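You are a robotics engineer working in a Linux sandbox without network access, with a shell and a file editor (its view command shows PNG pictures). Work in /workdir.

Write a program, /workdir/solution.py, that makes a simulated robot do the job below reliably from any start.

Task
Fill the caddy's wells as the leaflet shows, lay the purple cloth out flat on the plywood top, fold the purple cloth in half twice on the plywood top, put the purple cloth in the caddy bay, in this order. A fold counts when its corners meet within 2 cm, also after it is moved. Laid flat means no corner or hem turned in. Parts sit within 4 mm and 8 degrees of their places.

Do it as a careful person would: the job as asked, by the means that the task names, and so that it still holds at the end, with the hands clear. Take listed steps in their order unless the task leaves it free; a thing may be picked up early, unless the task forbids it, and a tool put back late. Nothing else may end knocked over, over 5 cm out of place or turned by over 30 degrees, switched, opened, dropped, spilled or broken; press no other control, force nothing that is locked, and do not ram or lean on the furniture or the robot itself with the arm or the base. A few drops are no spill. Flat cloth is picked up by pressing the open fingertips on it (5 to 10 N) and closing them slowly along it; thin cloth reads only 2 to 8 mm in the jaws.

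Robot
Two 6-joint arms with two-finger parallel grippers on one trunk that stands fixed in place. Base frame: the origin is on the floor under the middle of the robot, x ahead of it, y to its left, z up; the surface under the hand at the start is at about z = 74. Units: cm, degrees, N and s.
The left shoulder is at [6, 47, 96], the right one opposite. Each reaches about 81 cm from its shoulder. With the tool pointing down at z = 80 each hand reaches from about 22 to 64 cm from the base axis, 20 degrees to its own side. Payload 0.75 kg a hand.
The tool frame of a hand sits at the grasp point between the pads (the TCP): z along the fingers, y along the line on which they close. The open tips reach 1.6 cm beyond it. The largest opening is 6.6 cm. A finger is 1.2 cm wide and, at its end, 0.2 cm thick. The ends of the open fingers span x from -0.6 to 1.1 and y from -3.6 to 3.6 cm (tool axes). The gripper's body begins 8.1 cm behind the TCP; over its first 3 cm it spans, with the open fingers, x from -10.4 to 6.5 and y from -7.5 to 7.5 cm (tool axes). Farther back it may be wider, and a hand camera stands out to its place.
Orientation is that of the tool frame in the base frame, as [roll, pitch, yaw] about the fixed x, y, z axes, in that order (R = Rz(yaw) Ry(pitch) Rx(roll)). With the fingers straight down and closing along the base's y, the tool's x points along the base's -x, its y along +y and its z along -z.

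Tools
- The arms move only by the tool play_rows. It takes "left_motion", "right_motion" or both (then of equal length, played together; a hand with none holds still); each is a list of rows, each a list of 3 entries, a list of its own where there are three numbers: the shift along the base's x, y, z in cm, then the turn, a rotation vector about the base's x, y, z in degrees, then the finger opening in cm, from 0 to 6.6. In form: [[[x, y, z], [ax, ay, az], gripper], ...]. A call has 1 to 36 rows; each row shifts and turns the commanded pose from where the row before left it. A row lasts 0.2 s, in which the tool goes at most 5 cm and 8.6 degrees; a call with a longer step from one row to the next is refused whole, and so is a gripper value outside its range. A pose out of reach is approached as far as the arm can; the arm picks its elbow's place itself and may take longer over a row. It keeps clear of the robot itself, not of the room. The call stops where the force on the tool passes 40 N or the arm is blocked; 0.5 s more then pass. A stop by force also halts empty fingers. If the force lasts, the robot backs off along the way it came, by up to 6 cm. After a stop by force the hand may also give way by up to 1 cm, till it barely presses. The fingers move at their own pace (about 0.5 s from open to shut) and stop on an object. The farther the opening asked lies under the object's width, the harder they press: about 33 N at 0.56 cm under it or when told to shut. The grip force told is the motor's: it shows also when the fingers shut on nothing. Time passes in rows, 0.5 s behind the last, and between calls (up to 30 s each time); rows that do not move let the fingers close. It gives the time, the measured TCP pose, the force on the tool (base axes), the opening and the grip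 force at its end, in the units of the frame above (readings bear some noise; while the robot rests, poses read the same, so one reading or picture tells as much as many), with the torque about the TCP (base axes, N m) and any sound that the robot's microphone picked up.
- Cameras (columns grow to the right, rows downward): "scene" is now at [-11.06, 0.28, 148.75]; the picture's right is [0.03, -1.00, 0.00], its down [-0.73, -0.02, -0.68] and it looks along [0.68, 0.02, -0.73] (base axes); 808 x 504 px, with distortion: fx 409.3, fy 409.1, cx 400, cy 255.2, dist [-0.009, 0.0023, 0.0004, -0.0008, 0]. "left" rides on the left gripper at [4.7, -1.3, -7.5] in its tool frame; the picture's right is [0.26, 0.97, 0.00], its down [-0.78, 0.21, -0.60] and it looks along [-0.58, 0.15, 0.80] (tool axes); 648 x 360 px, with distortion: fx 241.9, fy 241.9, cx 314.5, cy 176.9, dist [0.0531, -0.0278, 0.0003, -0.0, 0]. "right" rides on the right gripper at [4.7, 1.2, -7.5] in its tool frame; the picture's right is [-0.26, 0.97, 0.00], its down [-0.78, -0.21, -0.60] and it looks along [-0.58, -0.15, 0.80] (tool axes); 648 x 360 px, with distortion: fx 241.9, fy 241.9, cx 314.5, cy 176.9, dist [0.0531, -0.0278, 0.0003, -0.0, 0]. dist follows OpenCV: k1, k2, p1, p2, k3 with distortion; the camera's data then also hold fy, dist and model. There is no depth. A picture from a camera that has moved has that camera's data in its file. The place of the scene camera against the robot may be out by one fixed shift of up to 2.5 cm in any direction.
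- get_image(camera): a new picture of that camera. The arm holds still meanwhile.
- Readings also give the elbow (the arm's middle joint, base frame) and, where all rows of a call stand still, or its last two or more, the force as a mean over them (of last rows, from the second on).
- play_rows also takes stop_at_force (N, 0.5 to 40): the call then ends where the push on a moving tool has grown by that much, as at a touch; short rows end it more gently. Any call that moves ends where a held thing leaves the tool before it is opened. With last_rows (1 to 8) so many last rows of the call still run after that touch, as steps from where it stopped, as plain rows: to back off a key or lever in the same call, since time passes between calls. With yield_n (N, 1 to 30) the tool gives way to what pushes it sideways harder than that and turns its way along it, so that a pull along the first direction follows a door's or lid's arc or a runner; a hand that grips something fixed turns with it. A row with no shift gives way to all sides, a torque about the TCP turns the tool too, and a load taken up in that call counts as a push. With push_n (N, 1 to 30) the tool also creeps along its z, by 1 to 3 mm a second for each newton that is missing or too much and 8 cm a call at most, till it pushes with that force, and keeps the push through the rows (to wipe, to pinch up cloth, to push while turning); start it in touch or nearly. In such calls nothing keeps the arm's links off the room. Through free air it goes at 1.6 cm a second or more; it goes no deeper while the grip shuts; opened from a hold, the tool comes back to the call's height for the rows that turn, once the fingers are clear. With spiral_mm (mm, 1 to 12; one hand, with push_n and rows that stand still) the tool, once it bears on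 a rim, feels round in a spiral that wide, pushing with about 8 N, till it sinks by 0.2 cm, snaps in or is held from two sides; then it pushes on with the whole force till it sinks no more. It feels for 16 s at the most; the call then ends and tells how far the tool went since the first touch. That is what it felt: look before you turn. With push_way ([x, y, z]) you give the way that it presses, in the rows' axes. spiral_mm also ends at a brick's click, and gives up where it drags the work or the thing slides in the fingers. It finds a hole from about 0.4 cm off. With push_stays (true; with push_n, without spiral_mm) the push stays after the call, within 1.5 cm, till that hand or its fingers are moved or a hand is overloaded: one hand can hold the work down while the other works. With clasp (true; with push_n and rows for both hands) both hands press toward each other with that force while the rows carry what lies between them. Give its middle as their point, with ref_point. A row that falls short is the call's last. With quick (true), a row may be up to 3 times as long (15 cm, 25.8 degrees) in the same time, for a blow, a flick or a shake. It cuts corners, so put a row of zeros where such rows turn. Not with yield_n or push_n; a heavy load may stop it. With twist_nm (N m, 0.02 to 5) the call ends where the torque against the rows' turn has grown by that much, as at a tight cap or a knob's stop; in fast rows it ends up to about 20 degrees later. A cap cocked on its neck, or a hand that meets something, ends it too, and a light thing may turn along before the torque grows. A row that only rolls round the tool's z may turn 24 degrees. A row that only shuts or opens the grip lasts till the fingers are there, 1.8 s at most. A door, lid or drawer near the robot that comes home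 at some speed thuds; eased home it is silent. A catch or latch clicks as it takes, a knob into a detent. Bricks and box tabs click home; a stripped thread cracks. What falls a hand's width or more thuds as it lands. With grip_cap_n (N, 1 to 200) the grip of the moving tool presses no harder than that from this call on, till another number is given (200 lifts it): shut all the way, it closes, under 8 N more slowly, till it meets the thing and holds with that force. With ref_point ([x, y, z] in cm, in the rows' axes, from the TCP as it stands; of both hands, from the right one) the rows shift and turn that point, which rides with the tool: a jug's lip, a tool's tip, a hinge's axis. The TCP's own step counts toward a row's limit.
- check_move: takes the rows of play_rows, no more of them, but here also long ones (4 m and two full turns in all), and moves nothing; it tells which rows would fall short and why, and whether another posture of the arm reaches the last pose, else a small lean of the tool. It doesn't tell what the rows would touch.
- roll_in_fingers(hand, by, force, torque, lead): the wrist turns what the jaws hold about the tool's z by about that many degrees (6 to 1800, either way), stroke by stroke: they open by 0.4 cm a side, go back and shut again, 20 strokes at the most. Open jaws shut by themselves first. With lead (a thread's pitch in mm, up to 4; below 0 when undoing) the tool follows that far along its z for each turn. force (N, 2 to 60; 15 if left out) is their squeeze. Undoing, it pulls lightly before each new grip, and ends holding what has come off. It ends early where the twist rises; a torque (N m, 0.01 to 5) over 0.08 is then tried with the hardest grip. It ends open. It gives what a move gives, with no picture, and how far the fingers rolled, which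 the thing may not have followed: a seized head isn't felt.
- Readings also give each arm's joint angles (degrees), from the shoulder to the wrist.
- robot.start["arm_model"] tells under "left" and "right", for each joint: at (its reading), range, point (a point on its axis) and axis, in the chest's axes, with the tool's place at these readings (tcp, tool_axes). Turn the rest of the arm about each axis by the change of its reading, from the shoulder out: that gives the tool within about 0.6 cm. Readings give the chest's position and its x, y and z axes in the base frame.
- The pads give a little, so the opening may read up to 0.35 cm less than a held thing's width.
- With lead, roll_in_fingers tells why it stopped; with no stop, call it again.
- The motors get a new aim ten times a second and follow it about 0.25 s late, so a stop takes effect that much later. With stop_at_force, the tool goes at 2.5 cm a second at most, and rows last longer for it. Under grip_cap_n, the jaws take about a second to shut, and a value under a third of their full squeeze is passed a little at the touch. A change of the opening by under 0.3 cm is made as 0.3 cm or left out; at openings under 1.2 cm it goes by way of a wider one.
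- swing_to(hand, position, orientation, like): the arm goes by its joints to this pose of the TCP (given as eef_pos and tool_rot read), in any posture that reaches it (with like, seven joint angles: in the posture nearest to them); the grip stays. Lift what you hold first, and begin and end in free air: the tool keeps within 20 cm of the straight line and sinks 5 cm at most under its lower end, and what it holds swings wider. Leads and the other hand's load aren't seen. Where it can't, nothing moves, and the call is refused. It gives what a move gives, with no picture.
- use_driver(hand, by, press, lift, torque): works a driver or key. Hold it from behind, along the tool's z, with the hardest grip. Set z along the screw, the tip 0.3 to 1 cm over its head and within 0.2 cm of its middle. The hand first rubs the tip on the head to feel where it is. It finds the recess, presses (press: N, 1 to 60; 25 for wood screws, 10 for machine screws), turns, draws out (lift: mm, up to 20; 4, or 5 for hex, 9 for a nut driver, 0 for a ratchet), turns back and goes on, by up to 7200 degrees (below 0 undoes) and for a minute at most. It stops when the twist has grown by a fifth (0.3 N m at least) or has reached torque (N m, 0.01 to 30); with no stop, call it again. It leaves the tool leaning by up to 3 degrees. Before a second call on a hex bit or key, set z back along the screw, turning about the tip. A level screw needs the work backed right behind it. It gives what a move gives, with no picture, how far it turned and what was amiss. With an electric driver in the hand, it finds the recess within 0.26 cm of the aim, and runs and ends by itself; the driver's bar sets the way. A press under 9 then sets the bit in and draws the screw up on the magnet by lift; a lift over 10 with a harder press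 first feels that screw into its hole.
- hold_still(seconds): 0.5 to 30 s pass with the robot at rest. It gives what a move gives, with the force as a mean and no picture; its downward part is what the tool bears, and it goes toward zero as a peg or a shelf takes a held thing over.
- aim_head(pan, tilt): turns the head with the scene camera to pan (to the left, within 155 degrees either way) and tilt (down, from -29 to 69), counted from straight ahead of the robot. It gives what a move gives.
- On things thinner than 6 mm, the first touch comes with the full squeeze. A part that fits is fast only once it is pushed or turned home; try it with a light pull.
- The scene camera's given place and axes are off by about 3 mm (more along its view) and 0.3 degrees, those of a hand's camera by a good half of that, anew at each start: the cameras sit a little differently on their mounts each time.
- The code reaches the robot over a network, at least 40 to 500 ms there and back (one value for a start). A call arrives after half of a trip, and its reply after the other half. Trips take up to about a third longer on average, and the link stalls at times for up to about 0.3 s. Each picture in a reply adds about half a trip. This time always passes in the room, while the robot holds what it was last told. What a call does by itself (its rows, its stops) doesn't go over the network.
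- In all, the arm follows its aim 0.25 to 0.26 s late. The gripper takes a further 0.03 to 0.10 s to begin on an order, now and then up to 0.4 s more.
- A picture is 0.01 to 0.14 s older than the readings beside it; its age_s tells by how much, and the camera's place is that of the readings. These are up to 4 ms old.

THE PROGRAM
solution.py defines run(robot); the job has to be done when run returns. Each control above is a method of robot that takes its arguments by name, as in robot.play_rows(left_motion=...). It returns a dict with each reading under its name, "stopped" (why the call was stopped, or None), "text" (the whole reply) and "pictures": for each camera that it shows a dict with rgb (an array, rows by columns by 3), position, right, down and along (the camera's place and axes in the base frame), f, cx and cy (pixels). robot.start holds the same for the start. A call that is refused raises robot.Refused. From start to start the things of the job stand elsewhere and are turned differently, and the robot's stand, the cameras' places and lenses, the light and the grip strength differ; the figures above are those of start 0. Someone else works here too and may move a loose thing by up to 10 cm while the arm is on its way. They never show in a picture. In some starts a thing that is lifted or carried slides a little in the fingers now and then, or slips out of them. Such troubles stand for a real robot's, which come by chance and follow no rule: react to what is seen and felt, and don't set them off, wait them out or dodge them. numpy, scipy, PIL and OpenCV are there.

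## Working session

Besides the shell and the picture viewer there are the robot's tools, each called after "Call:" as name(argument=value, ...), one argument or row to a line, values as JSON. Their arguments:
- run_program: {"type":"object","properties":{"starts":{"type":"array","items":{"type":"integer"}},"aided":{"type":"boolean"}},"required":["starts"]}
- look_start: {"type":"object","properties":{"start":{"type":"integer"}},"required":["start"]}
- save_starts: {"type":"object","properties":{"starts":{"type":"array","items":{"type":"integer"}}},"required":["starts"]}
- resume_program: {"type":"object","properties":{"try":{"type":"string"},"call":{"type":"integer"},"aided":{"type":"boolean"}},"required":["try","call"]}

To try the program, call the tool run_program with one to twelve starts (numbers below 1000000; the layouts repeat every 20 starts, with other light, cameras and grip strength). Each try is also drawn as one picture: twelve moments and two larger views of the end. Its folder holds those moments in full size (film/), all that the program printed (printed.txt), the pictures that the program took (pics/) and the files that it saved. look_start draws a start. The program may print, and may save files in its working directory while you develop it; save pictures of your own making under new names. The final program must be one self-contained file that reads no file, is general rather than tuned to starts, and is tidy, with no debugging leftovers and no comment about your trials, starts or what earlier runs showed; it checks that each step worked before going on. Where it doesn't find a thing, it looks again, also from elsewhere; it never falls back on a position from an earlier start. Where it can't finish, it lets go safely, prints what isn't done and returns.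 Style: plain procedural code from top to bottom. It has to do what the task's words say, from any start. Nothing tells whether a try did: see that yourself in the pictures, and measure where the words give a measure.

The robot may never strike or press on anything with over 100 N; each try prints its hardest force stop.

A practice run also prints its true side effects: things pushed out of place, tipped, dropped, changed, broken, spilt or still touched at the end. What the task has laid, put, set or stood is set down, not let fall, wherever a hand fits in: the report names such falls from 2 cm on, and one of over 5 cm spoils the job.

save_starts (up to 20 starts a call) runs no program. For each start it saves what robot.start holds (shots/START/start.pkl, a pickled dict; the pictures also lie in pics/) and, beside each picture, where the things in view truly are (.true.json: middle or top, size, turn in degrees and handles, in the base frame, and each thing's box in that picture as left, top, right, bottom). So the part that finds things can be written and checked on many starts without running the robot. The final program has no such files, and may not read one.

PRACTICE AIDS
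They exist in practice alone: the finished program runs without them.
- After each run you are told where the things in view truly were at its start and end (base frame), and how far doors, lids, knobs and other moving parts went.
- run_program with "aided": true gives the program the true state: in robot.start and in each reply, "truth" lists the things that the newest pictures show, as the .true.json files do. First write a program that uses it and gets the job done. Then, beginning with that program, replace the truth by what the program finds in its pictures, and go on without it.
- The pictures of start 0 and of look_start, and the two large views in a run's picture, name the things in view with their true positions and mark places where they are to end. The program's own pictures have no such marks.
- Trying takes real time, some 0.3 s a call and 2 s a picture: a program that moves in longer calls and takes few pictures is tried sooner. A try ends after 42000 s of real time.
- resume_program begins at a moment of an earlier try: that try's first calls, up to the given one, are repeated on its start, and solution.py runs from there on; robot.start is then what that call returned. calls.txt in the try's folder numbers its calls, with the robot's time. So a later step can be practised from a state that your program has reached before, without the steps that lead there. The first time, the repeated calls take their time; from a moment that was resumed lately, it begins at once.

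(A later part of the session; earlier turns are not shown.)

```bash
cd /workdir && cat src/fold.py src/packet.py src/main.py
```

```text
# --------------------------------------------------------- folding the cloth

# A cloth pinched on its line of symmetry hangs folded in half, and stays so when it is drawn out along the top.
SIDES = {"left": 1, "right": -1}
# The way of the fingertips in such a lay: how far short of its end, and how high.
LAYING = ((23.5, 16.6), (22.5, 14.3), (13, 11.6), (8, 7.6), (3.2, 3.5), (1.2, 1.9), (0, 0.9))
# A narrow pinch raises a single sharp ridge. A pressing hand tips forward, so the pinch is set a little beyond the middle.
PINCH_OPENING, PINCH_LEAD = 4.1, 0.15


def hem_pinches(job, middle, yaw):
    """For each hand the cost and the orientation of a pinch at the middle of the hem on its side."""
    return {hand: pinch_rot(job, hand, middle + direction(yaw + 90) * side * (HALF - 1.5), yaw + 90, (0, -8, 8, -16))
            for hand, side in SIDES.items()}


def place_cost(job, middle, yaw):
    corners = np.c_[box_corners(middle, yaw, (CLOTH_SIDE, CLOTH_SIDE)), [job["table"]] * 4]
    hem = np.linspace(corners[2], corners[3], 12)
    return (sum(cost for cost, _ in hem_pinches(job, middle, yaw).values()) + 0.3 * abs(yaw)
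            + 3 * max(0, near_edge(job) - corners[:, 0].min()) ** 2 + 0.5 * max(0, job["top"][:, 0].min() + 1 - corners[:, 0].min())
            + 20 * max(0, 1 - caddy_distance(job, hem).min()))


def folding_place(job):
    """The middle and yaw at which the flat cloth is best reached by both hands, with a little room for error, and its cost."""
    first = np.array([near_edge(job) - 1, caddy_point(job["caddy"], 0, CADDY_HALF[1], 0)[1]]) + HALF
    costs = {(x, y): place_cost(job, first + (x, y), 0) for x in range(-1, 11) for y in range(1, 8)}
    spots = [(np.mean([costs[x + dx, y + dy] for dx in (-1, 0, 1) for dy in (-1, 0, 1)]), x, y) for x in range(10) for y in range(2, 7)]
    _, x, y = min(spots)
    return first + (x, y), 0.0, costs[x, y]


def hem_middle(job, hand, middle, yaw, rot):
    """The place for this hand's pinch, between the near and the far hem as its own camera sees them; None if it doesn't."""
    side = SIDES[hand]
    outline, seen, _ = close_outline(job, hand, middle + direction(yaw + 90) * (1.5 + side * 11.5), 28, rot)
    points = turned(outline[seen] - middle, -yaw)
    near, far = (edge_along(points, 0, end * (HALF - 0.3), side * 12, 16) for end in (-1, 1))
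    hems = np.array([edge_along(points, 1, side * HALF, end * 6, 6) for end in (-1, 1)])
    note("hem", hand, near, far, hems, "width", far - near)
    if not (np.isfinite(far - near) and np.isfinite(hems).any()):
        return None
    return middle + turned([(near + far) / 2 + PINCH_LEAD, np.nanmean(hems) - side * (1.2 + 1.2 * abs(rot[2, 0]))], yaw)


def pinch_hems(job, middle, yaw, rots):
    """Pinch the middles of the left and the right hem. Gives the two places, or None."""
    spots = {hand: hem_middle(job, hand, middle, yaw, rots[hand]) for hand in ("right", "left")}
    if any(spot is None for spot in spots.values()):
        return None
    _spots(job, spots)  # DEV
    empty, places = list(HANDS), {}
    for force in (10, 16):
        touch_down(job, {hand: tip_pose(job, spots[hand], 0, rots[hand]) for hand in empty}, PINCH_OPENING, 0.12)
        gather(job, empty, force)
        _flaps(job, "gathered 1", HANDS, yaw)  # DEV
        places |= {hand: (spots[hand] + fingertips(job, hand)[:2]) / 2 for hand in empty}
        lift_off(job, {hand: tip_pose(job, places[hand], 1.5, rots[hand]) for hand in empty})
        _flaps(job, "tent 1", HANDS, yaw)  # DEV
        empty = [hand for hand in HANDS if not holds_cloth(job, [hand])]
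        if not empty:
            return places
    let_go(job, HANDS, np.zeros(2), FULL_OPEN)
    return None


def fold_once(job, middle, yaw):
    """Fold the flat cloth in half with both hands. Gives whether they held it to the end."""
    rots = {hand: rot for hand, (_, rot) in hem_pinches(job, middle, yaw).items()}
    park(job, "left")
    spots = pinch_hems(job, middle, yaw, rots)
    held = spots is not None
    if held:
        line = spots["left"] - spots["right"]
        centre, half = (spots["left"] + spots["right"]) / 2, np.linalg.norm(line) / 2 + 0.15
        end = np.array([max(NEAREST_X + 1.5 + abs(rots["right"][2, 0]), near_edge(job) + 1.5), centre[1] + 1])
        stops = [(centre, heading(line), LAYING[0][1])] + [(end + [short, 0], 90, height) for short, height in LAYING]
        paths = {hand: [reaching_pose(job, hand, xy + side * half * direction(along), height, rot_z(along - heading(line)) @ rots[hand])
                        for xy, along, height in stops] for hand, side in SIDES.items()}
        held = carry(job, {hand: path[:3] for hand, path in paths.items()}, step=2.8, rest=1)
        _flaps(job, "hang 1", HANDS, 0)  # DEV
        held = held and carry(job, {hand: path[3:] for hand, path in paths.items()}, step=2.2, rest=1)
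        _flaps(job, "laid 1", HANDS, 0)  # DEV
        let_go(job, HANDS, 0.8 * direction(180), 2.0)
    park(job, "right")
    return held


# -------------------------------------- the second fold, and into the bay

# All layers of a folded cloth are held only by their faces, where they stand out over the top's left edge.
HEM_OVERHANG, JAWS_OUT, FACE_LEAN, FACE_OPENING = 2.0, 0.25, 75, 6.0
# The upper half is laid so much longer than the lower, for it creeps back when the cloth is carried.
UPPER_LEAD = 0.45
# A fresh fold stands up in a loop. Fingers that press this far from the packet's middle keep clear of it.
CLEAR_OF_LOOP = (1, -2)
# The way of the fingertips in the second fold: as shares of their reach from its line, along and up, and the tool's lean.
TURNING = ((0.8, 0.27, 50), (0.5, 0.55, 25), (0.0, 0.82, -5), (-0.5, 0.62, -35), (-0.88, 0.28, -45))
# How far right of the bay's middle the folded cloth's edge is seen when it lies in the middle.
SEEN_IN_BAY = 8.65


def folded_box(outline):
    """Middle, yaw (within 45 degrees) and the sides along x and y of the rectangle that fits the outline."""
    yaw = wrap(cv2.minAreaRect(outline.astype(np.float32))[2], 90)
    low, high = np.percentile(turned(outline, -yaw), [4, 96], axis=0)
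    return turned((low + high) / 2, yaw), yaw, high - low


def fitted_box(points, box):
    """The box made to fit these points of its rim; a side that they don't show stays where it is."""
    middle, yaw, size = box

    def misses(values, scale):
        local = turned(points - middle, -yaw - values[4])
        gaps = np.c_[values[:2] - local, local - values[2:4]]
        ranked = np.sort(gaps, 1)
        return np.r_[ranked[:, 3] * (ranked[:, 2] < -1.0), 0.3 * scale * (values - np.r_[-size / 2, size / 2, 0])]

    values = np.r_[-size / 2, size / 2, 0]
    for scale in (1.0, 0.3):
        values = least_squares(misses, values, args=(scale,), loss="cauchy", f_scale=scale).x
    return middle + turned((values[:2] + values[2:4]) / 2, yaw + values[4]), yaw + values[4], values[2:4] - values[:2]


def box_from_above(job, box, azimuth=0):
    """The box of the folded cloth as the left hand's camera sees it, or None; and the picture. Of a strip it sees the open side."""
    outline, seen, cam = close_outline(job, "left", box[0] + [5.0 if box[2][1] > 22 else -0.5, 0], 33, tool_rot(azimuth))
    if seen.sum() < 60:
        return None, cam
    if seen.mean() > 0.9:
        box = folded_box(outline)
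    box = fitted_box(outline[seen], box)
    note("box", box, seen.mean())
    return box, cam


def box_on_top(job):
    """The box of the folded cloth as the head sees it, or None."""
    outline = look_at_cloth(job)
    return None if outline is None else folded_box(outline)


def measured_box(job, expected):
    """The box from above and the picture; where the cloth doesn't lie as expected, the head looks for it first."""
    box, cam = box_from_above(job, expected)
    if box is None or np.abs(box[2] - expected[2]).max() > 2 or np.linalg.norm(box[0] - expected[0]) > 4:
        box = box_on_top(job)
        note("LOOK AGAIN", expected, box)
        if box is not None:
            box, cam = box_from_above(job, box)
    return box, cam


def edge_place(job, box):
    """The place on the top's left edge where the folded cloth is pushed over it."""
    x = max(box[0][0], 35.0, near_edge(job) + 10)
    return np.array([x, left_edge(job, x)])


def hang_over_edge(job, box, quarters, overhang):
    """Turn the folded cloth by so many quarter turns and push its left end over the top's edge. Gives its box there and the edge's y, or None."""
    length, (x, edge) = box[2][1], edge_place(job, box)
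    for count in range(-quarters, 4):
        (middle, yaw, size), turns_left = box, max(-count, 0)
        swing, end = 100 * (turns_left > 0), np.array([x, edge + overhang - 7 - 6 * turns_left])
        press = np.array(CLEAR_OF_LOOP) if turns_left == 2 else turned([0, length / 2 - 7], swing)
        shove(job, middle + turned(press, yaw), yaw, swing - yaw, end)
        box, cam = measured_box(job, (end - turned(press, swing), 0.0, size))
        if box is None or abs(box[2][1] - length) > 4:
            return None
        middle, yaw, size = box
        if turns_left:
            _gaps(job, "turned")  # DEV
            continue
        box = (middle + turned([0, (length - size[1]) / 2], yaw), yaw, np.array([size[0], length]))
        edge = edge_in_hand(job, cam, middle[0], 9.5)
        note("overhang", box[0][1] + length / 2 - edge, yaw, "seen", middle[1] + size[1] / 2 - edge); _gaps(job, "shoved")
        if abs(box[0][1] + length / 2 - edge - overhang) < 0.37 + 0.11 * count and abs(yaw) < 4 + count:
            return box, edge
    return None


def face_pose(job, xy, height, yaw, lean, slant):
    """The pose with the fingertips at this place, pointing down and to the right by lean and away from the robot by slant."""
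    rot = rot_z(yaw) @ rot_x(-lean) @ tool_rot(0, slant)
    return at_height(xy, job["table"] + height) - rot @ TIP, rot


def below_rim(job, spot, gap, height, yaw, lean, slant):
    """The pose with the lower of the open fingertips this far outside the top's edge, and this high."""
    pos, rot = face_pose(job, spot + [0, gap + 0.5 * abs(math.sin(math.radians(slant)))], height, yaw, lean, slant)
    return pos - rot[:, 1] * FACE_OPENING / 2, rot


def grip_faces(job, spot, *attitude):
    """Shut the left hand on the cloth that stands out at this spot of the edge, the lower finger rising along the top's side."""
    cross_to(job, "left", below_rim(job, spot, 4, 2.5, *attitude), FACE_OPENING)
    move(job, "left", [below_rim(job, spot, 4, -2.3, *attitude)], step=2.5)
    arrive(job, {"left": below_rim(job, spot, 1.2, -2.3, *attitude)}, 0.25, 2, step=1.5)
    low = below_rim(job, spot, JAWS_OUT, -1.9, *attitude)
    move(job, "left", [low], step=0.6, rest=1)
    _flaps(job, "open", ["left"], attitude[0], True)  # DEV
    drift = face_pose(job, spot + [0, JAWS_OUT], 0.4, *attitude)[0] - low[0]
    play(job, "left", [(drift / 5, np.zeros(3), grip) for grip in (5.0, 4.0, 3.0, 2.0, 1.0)] + still_rows(0, 2), grip_cap_n=200)
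    _flaps(job, "shut", ["left"], attitude[0], True)  # DEV
    return THINNEST_HOLD < job["left"]["opening"] < 2.0


def easiest(job, choices, poses_of):
    """The choice whose poses are least awkward for the left hand; each choice begins with its own cost."""
    costs = [choice[0] + sum(max(awkwardness(job, "left", pose, 1.0) - 5, 0) for pose in poses_of(*choice[1:])) for choice in choices]
    note("easiest", min(costs), choices[int(np.argmin(costs))])
    return choices[int(np.argmin(costs))][1:]


def release_faces(job, way):
    """Open the fingers a little and draw them off the cloth along way, level at first."""
    set_grip(job, "left", job["left"]["opening"] + 1.3)
    pose = aimed_pose(job, "left")
    move(job, "left", [(pose[0] + at_height(way * far, high), pose[1]) for far, high in ((1.5, 0.5), (3.0, 2.5), (3.0, 8))], step=1.5)


def take_by_faces(job, box, quarters, overhang, across, slants):
    """Push the folded cloth over the edge and grip it there, so far across from its middle line. Gives its box and the hand's slant, or None."""
    for turns in (quarters, 0, 0):
        placed = hang_over_edge(job, box, turns, overhang)
        if placed is None:
            return None
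        box, edge = placed
        along, line = direction(box[1] + 90), box[0] + turned([across, 0], box[1])
        spot = line + along * (edge - line[1]) / along[1]
        choices = [(0.3 * abs(lean - FACE_LEAN) + 0.1 * slant, lean, slant) for lean in range(45, 81, 5) for slant in slants]
        lean, slant = easiest(job, choices, lambda lean, slant: [below_rim(job, spot, 4, -2.3, box[1], lean, slant)])
        if grip_faces(job, spot, box[1], lean, slant):
            return box, slant
        release_faces(job, along)
    return None


def resting_corner(job, middle, yaw):
    """Where the head sees the far corner of the strip's right end, in the strip's axes."""
    outline = outline_of(scene_look(job), job["table"] + 0.2)
    points = np.zeros((0, 2)) if outline is None else turned(outline - middle, -yaw)
    return np.array([edge_along(points, 0, HALF / 2, 4 - HALF, 3), edge_along(points, 1, -HALF, 3.5, 3)])


def fold_again(job, box):
    """Turn the strip's left half over onto its right half. Gives the box where it should then lie, or None."""
    taken = take_by_faces(job, box, 0, HEM_OVERHANG, 2.0, (0, 10, 20))
    if taken is None:
        return None
    (middle, yaw, size), slant = taken
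    along, tips = direction(yaw + 90), fingertips(job, "left")[:2]
    reach = (tips - middle) @ along
    line, corner = tips - reach * along, resting_corner(job, middle, yaw)
    arc = [face_pose(job, line + along * far * reach, high * reach, yaw, lean, slant) for far, high, lean in TURNING]
    carry(job, {"left": arc[:3]}, step=2.2, rest=1)
    drift = turned(np.nan_to_num(resting_corner(job, middle, yaw) - corner), yaw)
    note("DRIFT", drift); _flaps(job, "arc 2", ["left"], yaw)
    held = carry(job, {"left": [(pos + at_height(drift, 0), rot) for pos, rot in arc[3:]]}, step=2.2)
    arrive(job, {"left": face_pose(job, line + drift - along * (reach + UPPER_LEAD), 1.5, yaw, TURNING[-1][2], slant)}, 0.25, 2, step=1.5)
    _flaps(job, "laid 2", ["left"], yaw, True)  # DEV
    release_faces(job, -along)
    return (middle + drift - along * HALF / 2, yaw, np.array([size[0], HALF])) if held else None


def bay_middle(job):
    return caddy_point(job["caddy"], (BAY_END + WALL - CADDY_HALF[0]) / 2, 0, 0)[:2]


def leaning_pose(job, xy, height, yaw, lean, slant):
    """A face pose that leans more where the arm's reach demands it."""
    poses = [face_pose(job, xy, height, yaw, more, slant) for more in range(lean, 88, 3)]
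    return max(poses, key=lambda pose: min(joint_margin(joints_at(job, "left", *pose)), 1))


def bay_path(job, grip, short, slant):
    """The poses in which the hanging cloth is set down at the bay's right side and laid back; grip is where it is held, from its middle."""
    yaw, hanging = job["caddy"]["yaw"], HALF / 2 + grip[1] - 0.5
    end = bay_middle(job) + turned(grip + [0, short - 1.0], yaw)
    stops = ((12, hanging + 5.5, 12), (12, hanging + 1.2, 12), (7, hanging - 1.5, 20), (3.5, hanging - 4.5, 28), (1, 4.5 + 0.3 * short, 36), (0, 2.0 + 0.5 * short, 42))
    return [leaning_pose(job, end - direction(yaw + 90) * far, high, yaw, lean, slant) for far, high, lean in stops]


def put_in_bay(job, box, quarters):
    """Take the folded cloth by its open end, so many quarter turns from the left, and lay it in the bay. Gives whether the hand held it."""
    overhang, across = HEM_OVERHANG + 0.2, -1.8
    spot, grip = edge_place(job, box) + [across, 0], np.array([across, box[2][1] / 2 - overhang + JAWS_OUT])
    choices = [(0.1 * abs(slant) + 3 * short + 0.1 * math.degrees(math.asin(-bay_path(job, grip, short, slant)[1][1][1, 2])), short, slant)
               for short in (0, 1, 2, 3) for slant in range(-20, 41, 10)]
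    short, slant = easiest(job, choices, lambda *choice: bay_path(job, grip, *choice) + [below_rim(job, spot, 4, -2.3, 0, 50, choice[1])])
    taken = take_by_faces(job, box, quarters, overhang, across, [slant])
    if taken is None:
        return False
    (middle, yaw, _), _ = taken
    along, spot = direction(yaw + 90), fingertips(job, "left")[:2]
    note("grip", grip, turned(spot - middle, -yaw), short, slant)
    track_caddy(job, scene_look(job))
    path = [face_pose(job, spot - along * far, high, yaw, lean, slant) for far, high, lean in ((1.75, 5, 45), (6, 11.5, 22), (12, 18, 12))]
    laying = bay_path(job, turned(spot - middle, -yaw), short, slant)
    halfway = leaning_pose(job, np.mean([path[-1][0], laying[0][0]], 0)[:2], 18, yaw, 12, slant)
    held = carry(job, {"left": path + [halfway, laying[0]]}, step=3, rest=2)
    _flaps(job, "hung 3", ["left"], 0, True)  # DEV
    held = held and carry(job, {"left": laying[1:3]}, step=1.4, rest=1)
    _flaps(job, "landed 3", ["left"], 0, True)  # DEV
    held = held and carry(job, {"left": laying[3:]}, step=1.6, rest=2)
    _flaps(job, "laid 3", ["left"], 0, True)  # DEV
    release_faces(job, 0.6 * along)
    return held


def settle_in_bay(job, size):
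    """Draw the folded cloth off the bay's left wall if it lies on that. Gives whether it then lies in the bay."""
    for tries_left in (2, 1, 0):
        box, _ = box_from_above(job, (bay_middle(job), job["caddy"]["yaw"], size), -90)
        if box is None:
            return False
        right = box[0] - turned([0, box[2][1] / 2], box[1])
        offset = turned(right - bay_middle(job), -job["caddy"]["yaw"]) + [0, SEEN_IN_BAY]
        note("in bay", offset, box); _gaps(job, "bay")
        if not (tries_left and 1.2 < offset[1] < 8):
            break
        park(job, "left")
        way = direction(job["caddy"]["yaw"] - 90)
        slide(job, right - 2.5 * way, right + (offset[1] - 2.5) * way, "right", 1.3)
        park(job, "right")
    return np.abs(offset).max() < 2.3 and box[2].max() < 18.5


# ------------------------------------------------------------ the whole job


def measures(box, least, most):
    note("measures", box and box[2])
    return box is not None and np.all(box[2] > least) and np.all(box[2] < most)


def fold_twice(job, middle, yaw):
    """Fold the flat cloth in half and, if its layers have come out even, once more. Gives its box then, or None."""
    _gaps(job, "flat")  # DEV
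    strip = box_on_top(job) if fold_once(job, middle, yaw) else None
    _gaps(job, "fold1")  # DEV
    if strip: note('STRIP', box_from_above(job, strip)[0])  # DEV
    box = fold_again(job, strip) if measures(strip, (13.3, 28.3), (16.3, 31.2)) else None
    box = box and measured_box(job, box)[0]
    _gaps(job, "fold2")  # DEV
    return box


def fold_and_stow(job):
    """Lay the cloth flat, fold it and put it in the bay, beginning anew where a step goes wrong. Gives what isn't done."""
    undone, box = "the cloth is not laid flat, folded and put in the bay", None
    for _ in range(6):
        park(job, "left")
        track_caddy(job, scene_look(job))
        quarters = 0
        if not measures(box, 12.5, 17.5):
            flat = lay_flat(job, folding_place(job))
            note("FLAT", flat)
            if flat is None:
                break
            undone, box, quarters = "the cloth is not folded and put in the bay", fold_twice(job, *flat), 2
        if measures(box, 12.5, 17.5):
            if put_in_bay(job, box, quarters):
                if not settle_in_bay(job, box[2]):
                    return "the folded cloth doesn't lie well in the bay"
                return None if measures(box, 13.3, 16.3) else "the corners of the cloth in the bay may not meet"
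            undone, box = "the folded cloth is not in the bay", box_on_top(job)
    return undone


def do_job(job):
    """Gives what isn't done, or None."""
    move_together(job, {hand: [(PARK[hand], tool_rot(0))] for hand in HANDS}, step=4.8, turn=8)
    if not find_caddy(job):
        return "nothing is done, for the caddy wasn't found"
    if job["robot"].truth: _shift(job)  # DEV
    for hand in HANDS:
        if not any(calibrate(job, hand) for _ in range(2)):
            return f"nothing is done, for the {hand} hand couldn't see the caddy"
        park(job, hand)
    if job["v"]["skip"]: job["seated"] = set(PARTS)  # DEV
    if not fill_wells(job):
        return "the cloth is untouched, and these parts are not in their wells: " + ", ".join(sorted(set(PARTS) - job["seated"]))
    park(job, "right")
    return fold_and_stow(job)


def run(robot):
    robot = _Spy(robot)  # DEV
    job = new_job(robot)
    job["v"] = _variant(job)  # DEV
    try:
        undone = do_job(job)
        for hand in HANDS:
            park(job, hand)
    except robot.Refused as refusal:
        undone = f"the job was broken off, for a move was refused ({refusal})"
    print("Not done: " + undone if undone else "Done.")
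    note("END", undone); _gaps(job, "end")
```

```bash
cd /workdir && cat src/touch.py exp_x1.py exp_k8.py
```

```text
# ------------------------------------------------------ touching the cloth

THINNEST_HOLD, NEAREST_X, SHOVE_OPENING = 0.08, 27.0, 4.0
DOWNWARD = [0, 0, -1]


def fingertips(job, hand):
    pos, rot = tool_pose(job, hand)
    return pos + rot @ TIP


def holds_cloth(job, hands):
    return all(job[hand]["opening"] > THINNEST_HOLD for hand in hands)


def tip_pose(job, xy, height, rot):
    """The pose with the fingertips' lower edge at this height over the top."""
    return at_height(xy, job["table"] + height + 0.5 * abs(rot[2, 0])) - rot @ TIP, rot


def reaching_pose(job, hand, xy, height, rot):
    """The same, with the tool leaning to or from the shoulder as far as the arm's reach demands."""
    axis = np.cross(at_height(unit(xy - SHOULDER[hand][:2]), 0), UP)
    best = (-np.inf,)
    for lean in sorted(range(-30, 88, 3), key=abs):
        pose = tip_pose(job, xy, height, rot_vec(axis * lean) @ rot)
        best = max(best, (joint_margin(joints_at(job, hand, *pose)), pose), key=lambda choice: choice[0])
        if best[0] > 1:
            break
    return best[1]


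def awkwardness(job, hand, pose, opening):
    """Grows as a pose on the top gets near the joints' bounds, or the hand near anything but the cloth."""
    q = joints_at(job, hand, *pose)
    if joint_margin(q) < -2:
        return 200 - joint_margin(q)
    points = pose[0] + hand_points(opening) @ pose[1].T
    body = points[-len(BODY_POINTS):]
    room = min(clearance(job, points).min(), caddy_distance(job, points).min(),
               np.maximum(body[:, 2] - job["table"], -inside_top(job, body)).min() - 1)
    return (0.03 * abs(q[5]) + 15 * max(0, 0.5 - joint_margin(q)) + 60 * max(0, 0.8 - room)
            + 4 * max(0, PLATFORM[1][0] - points[:, 0].min()))


def pinch_rot(job, hand, xy, azimuth, swings=(0,)):
    """The cost and the orientation of the best pinch at xy; it raises a ridge along azimuth, or one of the swings from it."""
    best = (np.inf,)
    for cost, swing, tilt in sorted((0.6 * abs(wrap(swing, 180)) + 0.5 * abs(tilt), swing, tilt)
                                    for swing in swings for tilt in range(-32, 41, 4)):
        if cost < best[0]:
            rot = tool_rot(azimuth + swing, tilt)
            best = min(best, (cost + awkwardness(job, hand, tip_pose(job, xy, 0, rot), FULL_OPEN), rot), key=lambda choice: choice[0])
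    return best


def touch_down(job, poses, opening, tolerance):
    """Lower the open fingertips to just over these poses, again and again until they are true along their line of closing."""
    move_together(job, {hand: [raised(backed(pose, 2), 3)] for hand, pose in poses.items()}, dict.fromkeys(poses, opening), rest=1)
    aims = dict(poses)
    for _ in range(4):
        move_together(job, {hand: [raised(pose, 2), raised(pose, 0.6)] for hand, pose in aims.items()}, step=1.5, rest=2)
        misses = {hand: tool_pose(job, hand)[0] - pose[0] for hand, pose in poses.items()}
        note("touch", [miss.round(2).tolist() for miss in misses.values()])
        if all(abs(misses[hand] @ pose[1][:, 1]) < tolerance and np.linalg.norm(misses[hand][:2]) < 4 * tolerance for hand, pose in poses.items()):
            break
        aims = {hand: (pos - 0.8 * misses[hand] * [1, 1, 0], rot) for hand, (pos, rot) in aims.items()}


def stroke(job, hands, force, goal, drift=(0, 0, 0)):
    """Press the fingertips on the cloth and open or close them slowly along it, while the hand goes on by drift. Gives why it stopped early, or None."""
    opening = job[hands[0]]["grip"]
    grips = np.linspace(opening, goal, 2 + int(abs(opening - goal)))[1:]
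    rows = [(np.array(drift) / len(grips), np.zeros(3), grip) for grip in grips]
    return play_together(job, dict.fromkeys(hands, still_rows(opening, 1 + force // 2) + rows + still_rows(goal, 1)),
                         push_n=force, push_way=DOWNWARD, grip_cap_n=200)


def lift_off(job, poses):
    """A press leaves the hands told to be deeper than they are: raise them to these poses till that has run out."""
    for _ in range(4):
        move_together(job, {hand: [pose] for hand, pose in poses.items()}, step=2.5, rest=2)
        low = max(pose[0][2] - tool_pose(job, hand)[0][2] for hand, pose in poses.items())
        note("lifted", [(tool_pose(job, hand)[0] - pose[0]).round(1).tolist() for hand, pose in poses.items()])
        resync(job, poses)
        if low < 0.7:
            break


def gather(job, hands, force):
    """Pinch up the cloth between the open fingertips. Gives whether they hold it."""
    if stroke(job, hands, force, 0.0):
        play_together(job, dict.fromkeys(hands, still_rows(0, 2)))
    note("gathered", [(fingertips(job, h).round(2).tolist(), job[h]["opening"], job[h]["force"].tolist()) for h in hands])
    return holds_cloth(job, hands)


def carry(job, paths, **options):
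    """Move hands that hold the cloth, going on where only a part of it has slid out. Gives whether they still hold it."""
    for _ in range(4):
        if not move_together(job, paths, **options) or not holds_cloth(job, paths):
            break
        hand = next(iter(paths))
        places = np.array([pos for pos, _ in paths[hand]])
        far = np.linalg.norm(places - tool_pose(job, hand)[0], axis=1)
        near = int(np.argmin(far))
        passed = near + 1 < len(far) and far[near + 1] < np.linalg.norm(places[near + 1] - places[near])
        paths = {hand: path[near + passed:] for hand, path in paths.items()}
    note("carried", [(fingertips(job, h).round(1).tolist(), job[h]["opening"]) for h in paths])
    return holds_cloth(job, paths)


def let_go(job, hands, way, opening):
    """Open the fingers a little and draw them off the cloth, upward and along way."""
    play_together(job, {hand: still_rows(opening, 2) for hand in hands})
    poses = {hand: aimed_pose(job, hand) for hand in hands}
    paths = {hand: [reaching_pose(job, hand, (pos + rot @ TIP)[:2] + way * far, (pos + rot @ TIP)[2] - job["table"] + high, rot)
                    for far, high in ((0.5, 2.2), (1.5, 5), (1.5, 10))] for hand, (pos, rot) in poses.items()}
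    if move_together(job, paths, step=2.5):
        move_together(job, {hand: path[-1:] for hand, path in paths.items()}, step=2.5)


def slide(job, start, end, hand="left", height=0.1):
    """Press a hand's shut fingers on the cloth at start, where it is this high, and draw it along to end."""
    places = np.linspace(start, end, 4)
    paths = [[reaching_pose(job, hand, xy, height, tool_rot(azimuth)) for xy in places] for azimuth in range(-120, 121, 30)]
    path = min(paths, key=lambda poses: sum(awkwardness(job, hand, pose, 0) for pose in poses))
    cross_to(job, hand, reaching_pose(job, hand, start, height + 7, path[0][1]), 0)
    move(job, hand, [raised(path[0], 2.5), path[0]], step=2.5)
    move(job, hand, [path[0]] * 2 + path, step=2.8, rest=1, push_n=6, push_way=DOWNWARD)
    note("slid", fingertips(job, hand) - at_height(end, job["table"]))
    pos, rot = aimed_pose(job, hand)
    move(job, hand, [reaching_pose(job, hand, (pos + rot @ TIP)[:2], height + higher, rot) for higher in (3, 9)])


def shove(job, start, yaw, swing, end, back=0.0):
    """Press the left hand's open fingertips on the cloth at start, turn it by swing and push it to end, and then back by so much."""
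    azimuths = [yaw + 90 + flip + np.linspace(0, swing, 2 + int(abs(swing) / 40)) for flip in (0, -180)]
    paths = [[tip_pose(job, start, 0.3, tool_rot(azimuth)) for azimuth in turn] + [tip_pose(job, end, 0.3, tool_rot(turn[-1]))]
             for turn in azimuths]
    path = min(paths, key=lambda poses: sum(awkwardness(job, "left", pose, SHOVE_OPENING) for pose in poses))
    pressing = {"step": 2.2, "turn": 8.3, "rest": 2, "push_n": 12, "push_way": DOWNWARD}
    cross_to(job, "left", raised(path[0], 6), SHOVE_OPENING)
    move(job, "left", [raised(path[0], 2.5), path[0]], step=2.5, rest=1)
    goal = fingertips(job, "left")[:2] + end - start
    move(job, "left", [path[0]] * 3 + path, **pressing)
    short = at_height(goal - fingertips(job, "left")[:2], 0)
    if abs(short[1]) > 0.2:
        pos, rot = aimed_pose(job, "left")
        move(job, "left", [(pos + short, rot)], **pressing)
    note("shoved", short, goal - fingertips(job, "left")[:2], vec_rot(tool_pose(job, "left")[1] @ path[-1][1].T))
    if back:
        _flaps(job, "over", ["left"], 0, True)  # DEV
        pos, rot = aimed_pose(job, "left")
        move(job, "left", [(pos - [0, back, 0], rot)], **pressing)
    pose = aimed_pose(job, "left")
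    move(job, "left", [raised(pose, 3), raised(pose, 9)], rest=2)
    resync(job, ["left"])


DEV_LIMIT = 3000


def _state(job, tag):
    c = _corners(job)
    note('STATE', tag, 'sides', np.linalg.norm(c - np.roll(c, -1, 0), axis=1).round(1), 'diag', np.linalg.norm(c[:2, :2] - c[2:, :2], axis=1).round(1), 'z', (c[:, 2] - 74.1).round(1))


def _tip(job, tag, edge):
    hand_look(job, 'left')
    c = _corners(job)
    tip = c[np.argmax(c[:, 1])]
    f = fingertips(job, 'left')
    note('TIP', tag, 'corner', tip - [f[0], edge, 74.1], 'fingers', f - [f[0], edge, 74], 'opening', job['left']['opening'])


def curl_up(job, x, edge):
    spot = np.array([x, edge])
    choices = [(0.3 * abs(lean - FACE_LEAN) + 0.1 * slant, lean, slant) for lean in range(45, 81, 5) for slant in (0, 10, 20)]
    attitude = (0, *easiest(job, choices, lambda lean, slant: [below_rim(job, spot, 4, -2.3, 0, lean, slant)]))
    cross_to(job, "left", below_rim(job, spot, 4, 2.5, *attitude), FACE_OPENING)
    move(job, "left", [below_rim(job, spot, 4, -2.3, *attitude)], step=2.5)
    arrive(job, {"left": below_rim(job, spot, 1.2, -2.3, *attitude)}, 0.25, 2, step=1.5)
    move(job, "left", [below_rim(job, spot, 0.1, -1.9, *attitude)], step=0.6, rest=1)
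    _tip(job, 'under', edge)
    low = below_rim(job, spot, 1.0, 0.1, *attitude)
    move(job, "left", [below_rim(job, spot, 0.1, -0.6, *attitude), low], step=0.4, rest=1)
    _tip(job, 'wiped', edge)
    drift = face_pose(job, spot + [0, 1.0], 0.2, *attitude)[0] - low[0]
    play(job, "left", [(drift / 5, np.zeros(3), grip) for grip in (5.0, 4.0, 3.0, 2.0, 1.0)] + still_rows(0, 2), grip_cap_n=200)
    _tip(job, 'shut', edge)
    move(job, "left", [face_pose(job, spot + [0, 0.9], 0.1, 0, lean, attitude[2]) for lean in (40, 5)], step=1.0, rest=1)
    _tip(job, 'stood', edge)
    set_grip(job, 'left', 3.0)
    pose = aimed_pose(job, 'left')
    move(job, 'left', [raised(pose, 3), raised(pose, 8)], rest=2)
    _tip(job, 'left', edge)
    resync(job, ['left'])


def dress_corner(job, outline, aim):
    brought = bring_to_edge(job, outline, corner_of, aim)
    sight = brought and look_at_corner(job, brought[1], brought[0] + 180, (180, 165, 195))
    if sight:
        corner, inward, short, cam = sight
        edge = edge_in_hand(job, cam, corner[0], 3)
        shove(job, corner + 9.3 * direction(inward), wrap(inward + 90), wrap(-90 - inward), np.array([corner[0], edge - 2.3]), 2.3)
        curl_down(job, corner[0], edge)
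        if short > 0.6:
            for overhang, tolerance in ((-1.0, 0), (2.1, 0), (2.1, 0.3), (2.1, 0.5)):
                again = look_at_corner(job, np.array([corner[0], edge + 1]), -90, (180, 165, 195))
                if again is None:
                    note('UNSEEN'); break
                corner, inward, short, cam = again
                edge = edge_in_hand(job, cam, corner[0], 3)
                note('OVERHANG', corner[1] - edge, inward, short)
                if abs(corner[1] - edge - overhang) < tolerance:
                    break
                shove(job, corner + 7 * direction(inward), wrap(inward + 90), wrap(-90 - inward), np.array([corner[0], edge + overhang - 7]))
            curl_up(job, corner[0], edge)
            look_at_corner(job, np.array([corner[0], edge + 1]), -90, (180, 165, 195))
        outline = look_at_cloth(job)
    if sight and outline is not None:
        opposite = outline[np.argmin(outline[:, 1])]
        start = opposite + 4 * unit(middle_of(outline) - opposite)
        slide(job, start, start - [0, 12])
    return brought is not None


def run(robot):
    global DEV_LIMIT
    robot = _Spy(robot)
    first = robot.hold_still(seconds=0.5)
    job = resumed(robot)
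    take_readings(job, first)
    for hand in HANDS:
        forget_command(job, hand)
    DEV_LIMIT = job['time'] + 400
    outline = look_at_cloth(job)
    _state(job, 'before')
    dress_corner(job, outline, 90)
    look_at_cloth(job)
    _state(job, 'after')
    flat = lay_flat(job, folding_place(job))
    if flat:
        fold_twice(job, *flat)


DEV_LIMIT = 1700


def _variant(job):
    note('LAYOUT', _layout(job))
    return dict(skip=False)
```

```bash
cd /workdir && ls runs | tail -5; grep -nE "STATE|SURVEY|GAPS|FAULT|UNSEEN|TIP|corner|FLAPS" runs/057_start155/log.txt | cut -c1-260; cat src/dev.py
```

```text
053_start155
054_start155
055_start155
056_start155
057_start155
1:[3 733 2] STATE before sides [29.0, 29.4, 24.8, 25.6] diag [41.4, 35.0] z [0.0, 0.0, 0.0, 0.0]
3:[5 737 5] corner [47.58, 53.39] -103.18 short 3.13 view 165.0 True
7:[11 746 26] FLAPS over left tip [48.1, 59.0, 74.6] hold 4.03 A[17.3, -16.6, 0.0] B[-6.8, -32.3, 0.0] C[-23.0, -7.7, 0.0] D[-0.2, 1.7, -0.4] top 74.9
9:[19 761 45] CURLING outer [47.9, 0.68, -0.37] force [9.1, 7.1, 4.2] corner [-0.03, -0.16, -0.7] edge err 0.26
10:[21 764 50] CURLING outer [47.96, -0.02, -1.44] force [10.3, 6.2, 3.5] corner [0.72, -0.16, -0.6] edge err 0.26
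11:[24 770 56] UNSEEN
15:[29 780 63] TIP under corner [1.11, -1.26, -3.2] fingers [0.0, -0.75, 1.03] opening 5.99
16:[31 783 67] TIP wiped corner [0.82, -0.86, -3.2] fingers [0.0, 0.03, 3.02] opening 5.99
17:[33 786 69] TIP shut corner [0.9, -0.86, -3.2] fingers [0.0, 0.91, 0.44] opening 0.0
18:[35 789 71] TIP stood corner [0.77, -0.86, -3.2] fingers [0.0, 0.8, 0.32] opening 0.0
19:[38 793 78] TIP left corner [0.83, -0.96, -3.3] fingers [0.0, 0.93, 8.2] opening 3.0
21:[48 814 99] STATE after sides [29.2, 29.5, 29.3, 29.4] diag [41.4, 41.6] z [0.0, 0.0, 0.0, 0.0]
23:[52 820 103] corner [47.4, 56.25] -94.55 short 0.18 view 60.0 True
25:[54 823 106] corner [23.94, 38.13] -6.89 short 0.18 view -90.0 True
27:[56 828 109] corner [42.26, 15.0] 82.68 short 0.25 view -90.0 True
29:[56 828 109] FAULT None [np.float64(83.0), np.float64(173.0), np.float64(263.0)]
35:[64 848 129] corner [50.79, 5.16] 145.64 short 0.41 view 90.0 True
37:[64 848 129] FAULT None [np.float64(58.0), np.float64(148.0), np.float64(238.0), np.float64(328.0)]
40:[68 862 138] SURVEY [102.07, 104.93, 100.71, 116.92] [29.92, 29.69]
41:[68 862 138] GAPS survey [28.8, 29.4, 29.5, 29.4, 41.4, 41.4] [[50.5, 5.5, 74.1], [22.4, -0.9, 74.1], [15.5, 27.7, 74.1], [44.2, 34.3, 74.1]] top 74.8
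42:[68 862 138] GAPS flat [28.8, 29.4, 29.5, 29.4, 41.4, 41.4] [[50.5, 5.5, 74.1], [22.4, -0.9, 74.1], [15.5, 27.7, 74.1], [44.2, 34.3, 74.1]] top 74.8
45:[73 877 147] SPOT right [36.11, 3.72] to corners [14.48, 14.48, 31.66, 31.66]
46:[73 877 147] SPOT left [30.55, 30.05] to corners [31.59, 31.98, 15.25, 14.28]
50:[77 892 183] FLAPS gathered 1 left tip [30.6, 29.7, 74.5] hold 0.22 C[-13.4, 1.8, 0.0] D[12.5, 1.7, 0.0] top 75.7
51:[77 892 183] FLAPS gathered 1 right tip [36.2, 4.4, 74.3] hold 0.73 A[13.0, -1.9, 0.0] B[-12.7, -2.0, 0.0] top 75.7
54:[79 895 194] FLAPS tent 1 left tip [30.6, 29.9, 75.5] hold 0.22 C[-13.4, 1.6, 0.0] D[12.4, 1.5, 0.0] top 76.6
55:[79 895 194] FLAPS tent 1 right tip [36.3, 4.0, 75.4] hold 0.22 A[13.1, -1.5, 0.0] B[-12.9, -1.5, 0.0] top 76.6
57:[80 899 207] FLAPS hang 1 left tip [51.1, 31.3, 89.1] hold 0.22 C[-3.0, 1.5, 1.5] D[-2.3, -0.5, 3.2] top 90.1
58:[80 899 207] FLAPS hang 1 right tip [50.8, 4.4, 88.1] hold 0.22 A[1.9, -0.9, 1.5] B[1.6, -0.1, 1.4] top 90.1
60:[81 903 220] FLAPS laid 1 left tip [28.7, 31.4, 75.2] hold 0.22 C[12.5, 1.8, 0.1] D[11.3, -0.0, 0.1] top 76.1
61:[81 903 220] FLAPS laid 1 right tip [28.5, 4.6, 74.7] hold 0.22 A[13.2, -1.4, 0.2] B[13.2, -1.3, 0.0] top 76.1
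62:[86 920 245] GAPS fold1 [0.2, 2.1, 28.2, 29.7, 29.8, 28.0] [[41.8, 3.2, 74.3], [41.7, 3.3, 74.1], [41.3, 33.0, 74.1], [40.1, 31.3, 74.3]] top 75.3
70:[95 942 273] GAPS shoved [0.2, 2.1, 28.0, 29.5, 29.6, 27.9] [[41.2, 32.4, 74.3], [41.2, 32.5, 74.1], [41.9, 62.0, 74.0], [40.6, 60.4, 74.3]] top 75.1
75:[102 957 297] GAPS shoved [0.2, 2.1, 28.0, 29.6, 29.6, 28.0] [[41.4, 32.9, 74.3], [41.3, 32.9, 74.1], [42.2, 62.5, 73.8], [40.9, 60.9, 74.2]] top 75.1
78:[108 966 303] FLAPS open left tip [37.3, 59.7, 75.0] hold 5.96 A[5.0, -26.7, 0.2] B[4.9, -26.7, 0.0] C[4.8, 3.0, -0.3] D[3.5, 1.3, 0.1] top 75.1
79:[111 969 310] FLAPS shut left tip [37.2, 60.4, 74.8] hold 0.22 A[5.1, -27.3, 0.2] B[5.0, -27.3, 0.0] C[4.9, 2.5, -0.1] D[3.7, 0.7, 0.2] top 75.1
82:[114 973 325] FLAPS arc 2 left tip [36.8, 47.2, 84.7] hold 0.22 A[5.1, -14.1, 0.2] B[5.0, -14.1, 0.0] C[4.5, 2.0, 12.5] D[3.9, 1.4, 10.5] top 86.6
85:[118 978 343] FLAPS laid 2 left tip [36.3, 33.7, 75.5] hold 0.22 A[5.0, -0.9, 0.2] B[5.0, -0.7, 0.0] C[4.9, -1.9, 2.6] D[4.2, -0.4, 1.6] top 76.9
87:[122 985 353] GAPS fold2 [0.2, 1.4, 1.3, 2.2, 2.1, 1.5] [[41.3, 32.7, 74.2], [41.4, 32.8, 74.1], [41.1, 31.4, 75.8], [40.5, 32.5, 75.2]] top 75.9


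# DEV-ONLY
import pickle as _pickle, time as _time
_REC = []
_T0 = _time.time()
_LOG = [None]
DEV_LIMIT = 380


def note(*a):
    if _LOG[0] is None:
        _LOG[0] = open('log.txt', 'a')
    t = _REC[-1]['t'] if _REC else 0
    print('[%d %.0f %.0f]' % (len([r for r in _REC if r['name'] != 'start']), t, _time.time() - _T0),
          *[np.round(x, 2).tolist() if isinstance(x, (np.ndarray, float, np.floating)) else x for x in a], file=_LOG[0], flush=True)


class _Spy:
    def __init__(self, robot):
        self._r = robot
        self.start = robot.start
        self.Refused = robot.Refused
        self.truth = {}
        self._f = open('rec.pkl', 'wb')
        self._keep('start', {}, robot.start)

    def _keep(self, name, k, r):
        d = {a: b for a, b in r.items() if a != 'pictures'}
        d['pictures'] = {c: {a: b for a, b in p.items() if a != 'rgb'} for c, p in (r.get('pictures') or {}).items()}
        rec = dict(name=name, args=k, reply=d, t=r.get('t', _REC[-1]['t'] if _REC else 0), real=_time.time() - _T0)
        for t in r.get('truth') or []:
            self.truth[t['name']] = t
        _REC.append(rec)
        _pickle.dump(rec, self._f)
        self._f.flush()

    def __getattr__(self, name):
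        fn = getattr(self._r, name)

        def call(**k):
            r = fn(**k)
            self._keep(name, k, r)
            return r
        return call


_NAMES = {'tin': 'wax tin', 'blue': 'pocket lube can', 'green': 'tyre sealant bottle', 'red': 'chrome polish bottle', 'teal': 'visor spray bottle', 'orange': 'touch-up paint bottle', 'white': 'spare bulb case'}


def _shift(job):
    if 'shift' not in job:
        T = job['robot'].truth
        if 'care kit caddy' not in T: return np.zeros(3)
        job['shift'] = job['caddy']['pos'] - at_height(T['care kit caddy']['centre'], 74)
    return job['shift']


def part_error(job, name, pos, rot):
    t = job['robot'].truth.get(_NAMES[name])
    if not t: return None
    return (pos + rot[:, 2] * PARTS[name][-1][2] / 2 - _shift(job) - t['centre']).round(2).tolist(), t['tilt'], round(wrap(heading(rot[:, 0]) - t['yaw'] - 90, part_symmetry(name) or 1e-3))


def well_error(job, name):
    T = job['robot'].truth
    if _NAMES[name] not in T or 'care kit caddy' not in T: return None
    t, c = T[_NAMES[name]], T['care kit caddy']
    local = rot_z(-c['yaw'] - 90) @ (np.array(t['centre']) - c['centre']) - [*WELLS[name][0], PARTS[name][-1][2] / 2 - 1.1]
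    return local.round(2).tolist(), t['tilt'], round(wrap(t['yaw'] - c['yaw'], part_symmetry(name) or 1e-3)), 'caddy', c['centre'][:2], c['yaw']


_LAYOUTS = {0: [45.9, 27.6], 1: [45.6, 29.3], 2: [45.5, 37.0], 3: [39.1, 26.7], 4: [45.1, 33.6], 5: [37.9, 32.3], 6: [42.4, 11.0], 7: [36.8, 22.0], 8: [52.5, 27.5], 9: [46.6, 23.2], 10: [47.3, 30.5], 11: [46.6, 36.1], 12: [46.9, 21.9], 13: [53.2, 22.3], 14: [48.6, 28.3], 15: [36.0, 13.9], 16: [48.1, 30.4], 17: [47.9, 20.8], 18: [43.3, 26.2], 19: [51.8, 28.7]}


def _layout(job):
    t = job['robot'].truth.get('purple cloth')
    return min(_LAYOUTS, key=lambda k: np.linalg.norm(np.subtract(_LAYOUTS[k], t['centre'][:2]))) if t else 0


def _corners(job):
    t = job['robot'].truth.get('purple cloth')
    return None if not t else np.array(t['own_corners']) + _shift(job)


def _see(job, share, span, idle):
    c = _corners(job)
    if c is None: return note('SEE', share, span, idle)
    t = job['robot'].truth['purple cloth']
    note('SEE', share, span, idle, 'open', t['lies_open'], 'top', t['top_z'], c.round(1), 'sides', np.linalg.norm(c - np.roll(c, 1, 0), axis=1).round(1))


def _spots(job, spots):
    c = _corners(job)
    if c is None: return
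    for h, s in spots.items():
        d = np.linalg.norm(c[:, :2] - s, axis=1)
        note('SPOT', h, s, 'to corners', d.round(2))


def _gaps(job, tag):
    c = _corners(job)
    if c is None: return
    note('GAPS', tag, [round(float(np.linalg.norm(c[i] - c[j])), 1) for i, j in ((0, 1), (2, 3), (0, 3), (1, 2), (0, 2), (1, 3))], c.round(1), 'top', job['robot'].truth['purple cloth']['top_z'])


def _peek(job, tag, hands=()):
    for h in hands: hand_look(job, h)
    scene_look(job)
    _gaps(job, tag)
    note('PEEK', tag, [(h, fingertips(job, h).round(1).tolist(), job[h]['opening']) for h in HANDS])


def _closeups(job, hand, xy, yaw, tag):
    rot = pinch_rot(job, hand, xy, yaw, range(0, 360, 15))[1]
    close_outline(job, hand, xy, 22, rot)
    _gaps(job, tag)


def _flaps(job, tag, hands, yaw, look=False):
    if look:
        for h in hands: hand_look(job, h)
        scene_look(job)
    c = _corners(job)
    if c is None: return
    for h in hands:
        tip = fingertips(job, h)
        local = np.c_[turned(c[:, :2] - tip[:2], -yaw), c[:, 2] - 74.1]
        near = np.argsort(np.linalg.norm(local[:, :2], axis=1))[:2] if len(hands) > 1 else range(4)
        note('FLAPS', tag, h, 'tip', tip.round(1), 'hold', job[h]['opening'], ' '.join('%s%s' % ('ABCD'[k], local[k].round(1).tolist()) for k in sorted(near)), 'top', job['robot'].truth['purple cloth']['top_z'])


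def _corner_truth(job, xy):
    c = _corners(job)
    if c is None: return
    k = np.argmin(np.linalg.norm(c[:, :2] - xy, axis=1))
    note('   true', 'ABCD'[k], 'off %.2f high %.1f' % (np.linalg.norm(c[k, :2] - xy), c[k, 2] - 74.1), c[k, :2] - xy)


def _curling(job, edge):
    hand_look(job, 'left')
    c = _corners(job)
    pos, rot = tool_pose(job, 'left')
    outer = pos + rot @ (TIP + [0, job['left']['opening'] / 2, 0])
    note('CURLING outer', outer - [0, edge, 74], 'force', job['left']['force'], 'corner', c is not None and c[np.argmax(c[:, 1])] - [outer[0], edge, 74.1],
         'edge err', job['robot'].truth and edge - _shift(job)[1] - job['robot'].truth.get('plywood top', {'top': [0, np.nan]})['top'][1] - 65)
```

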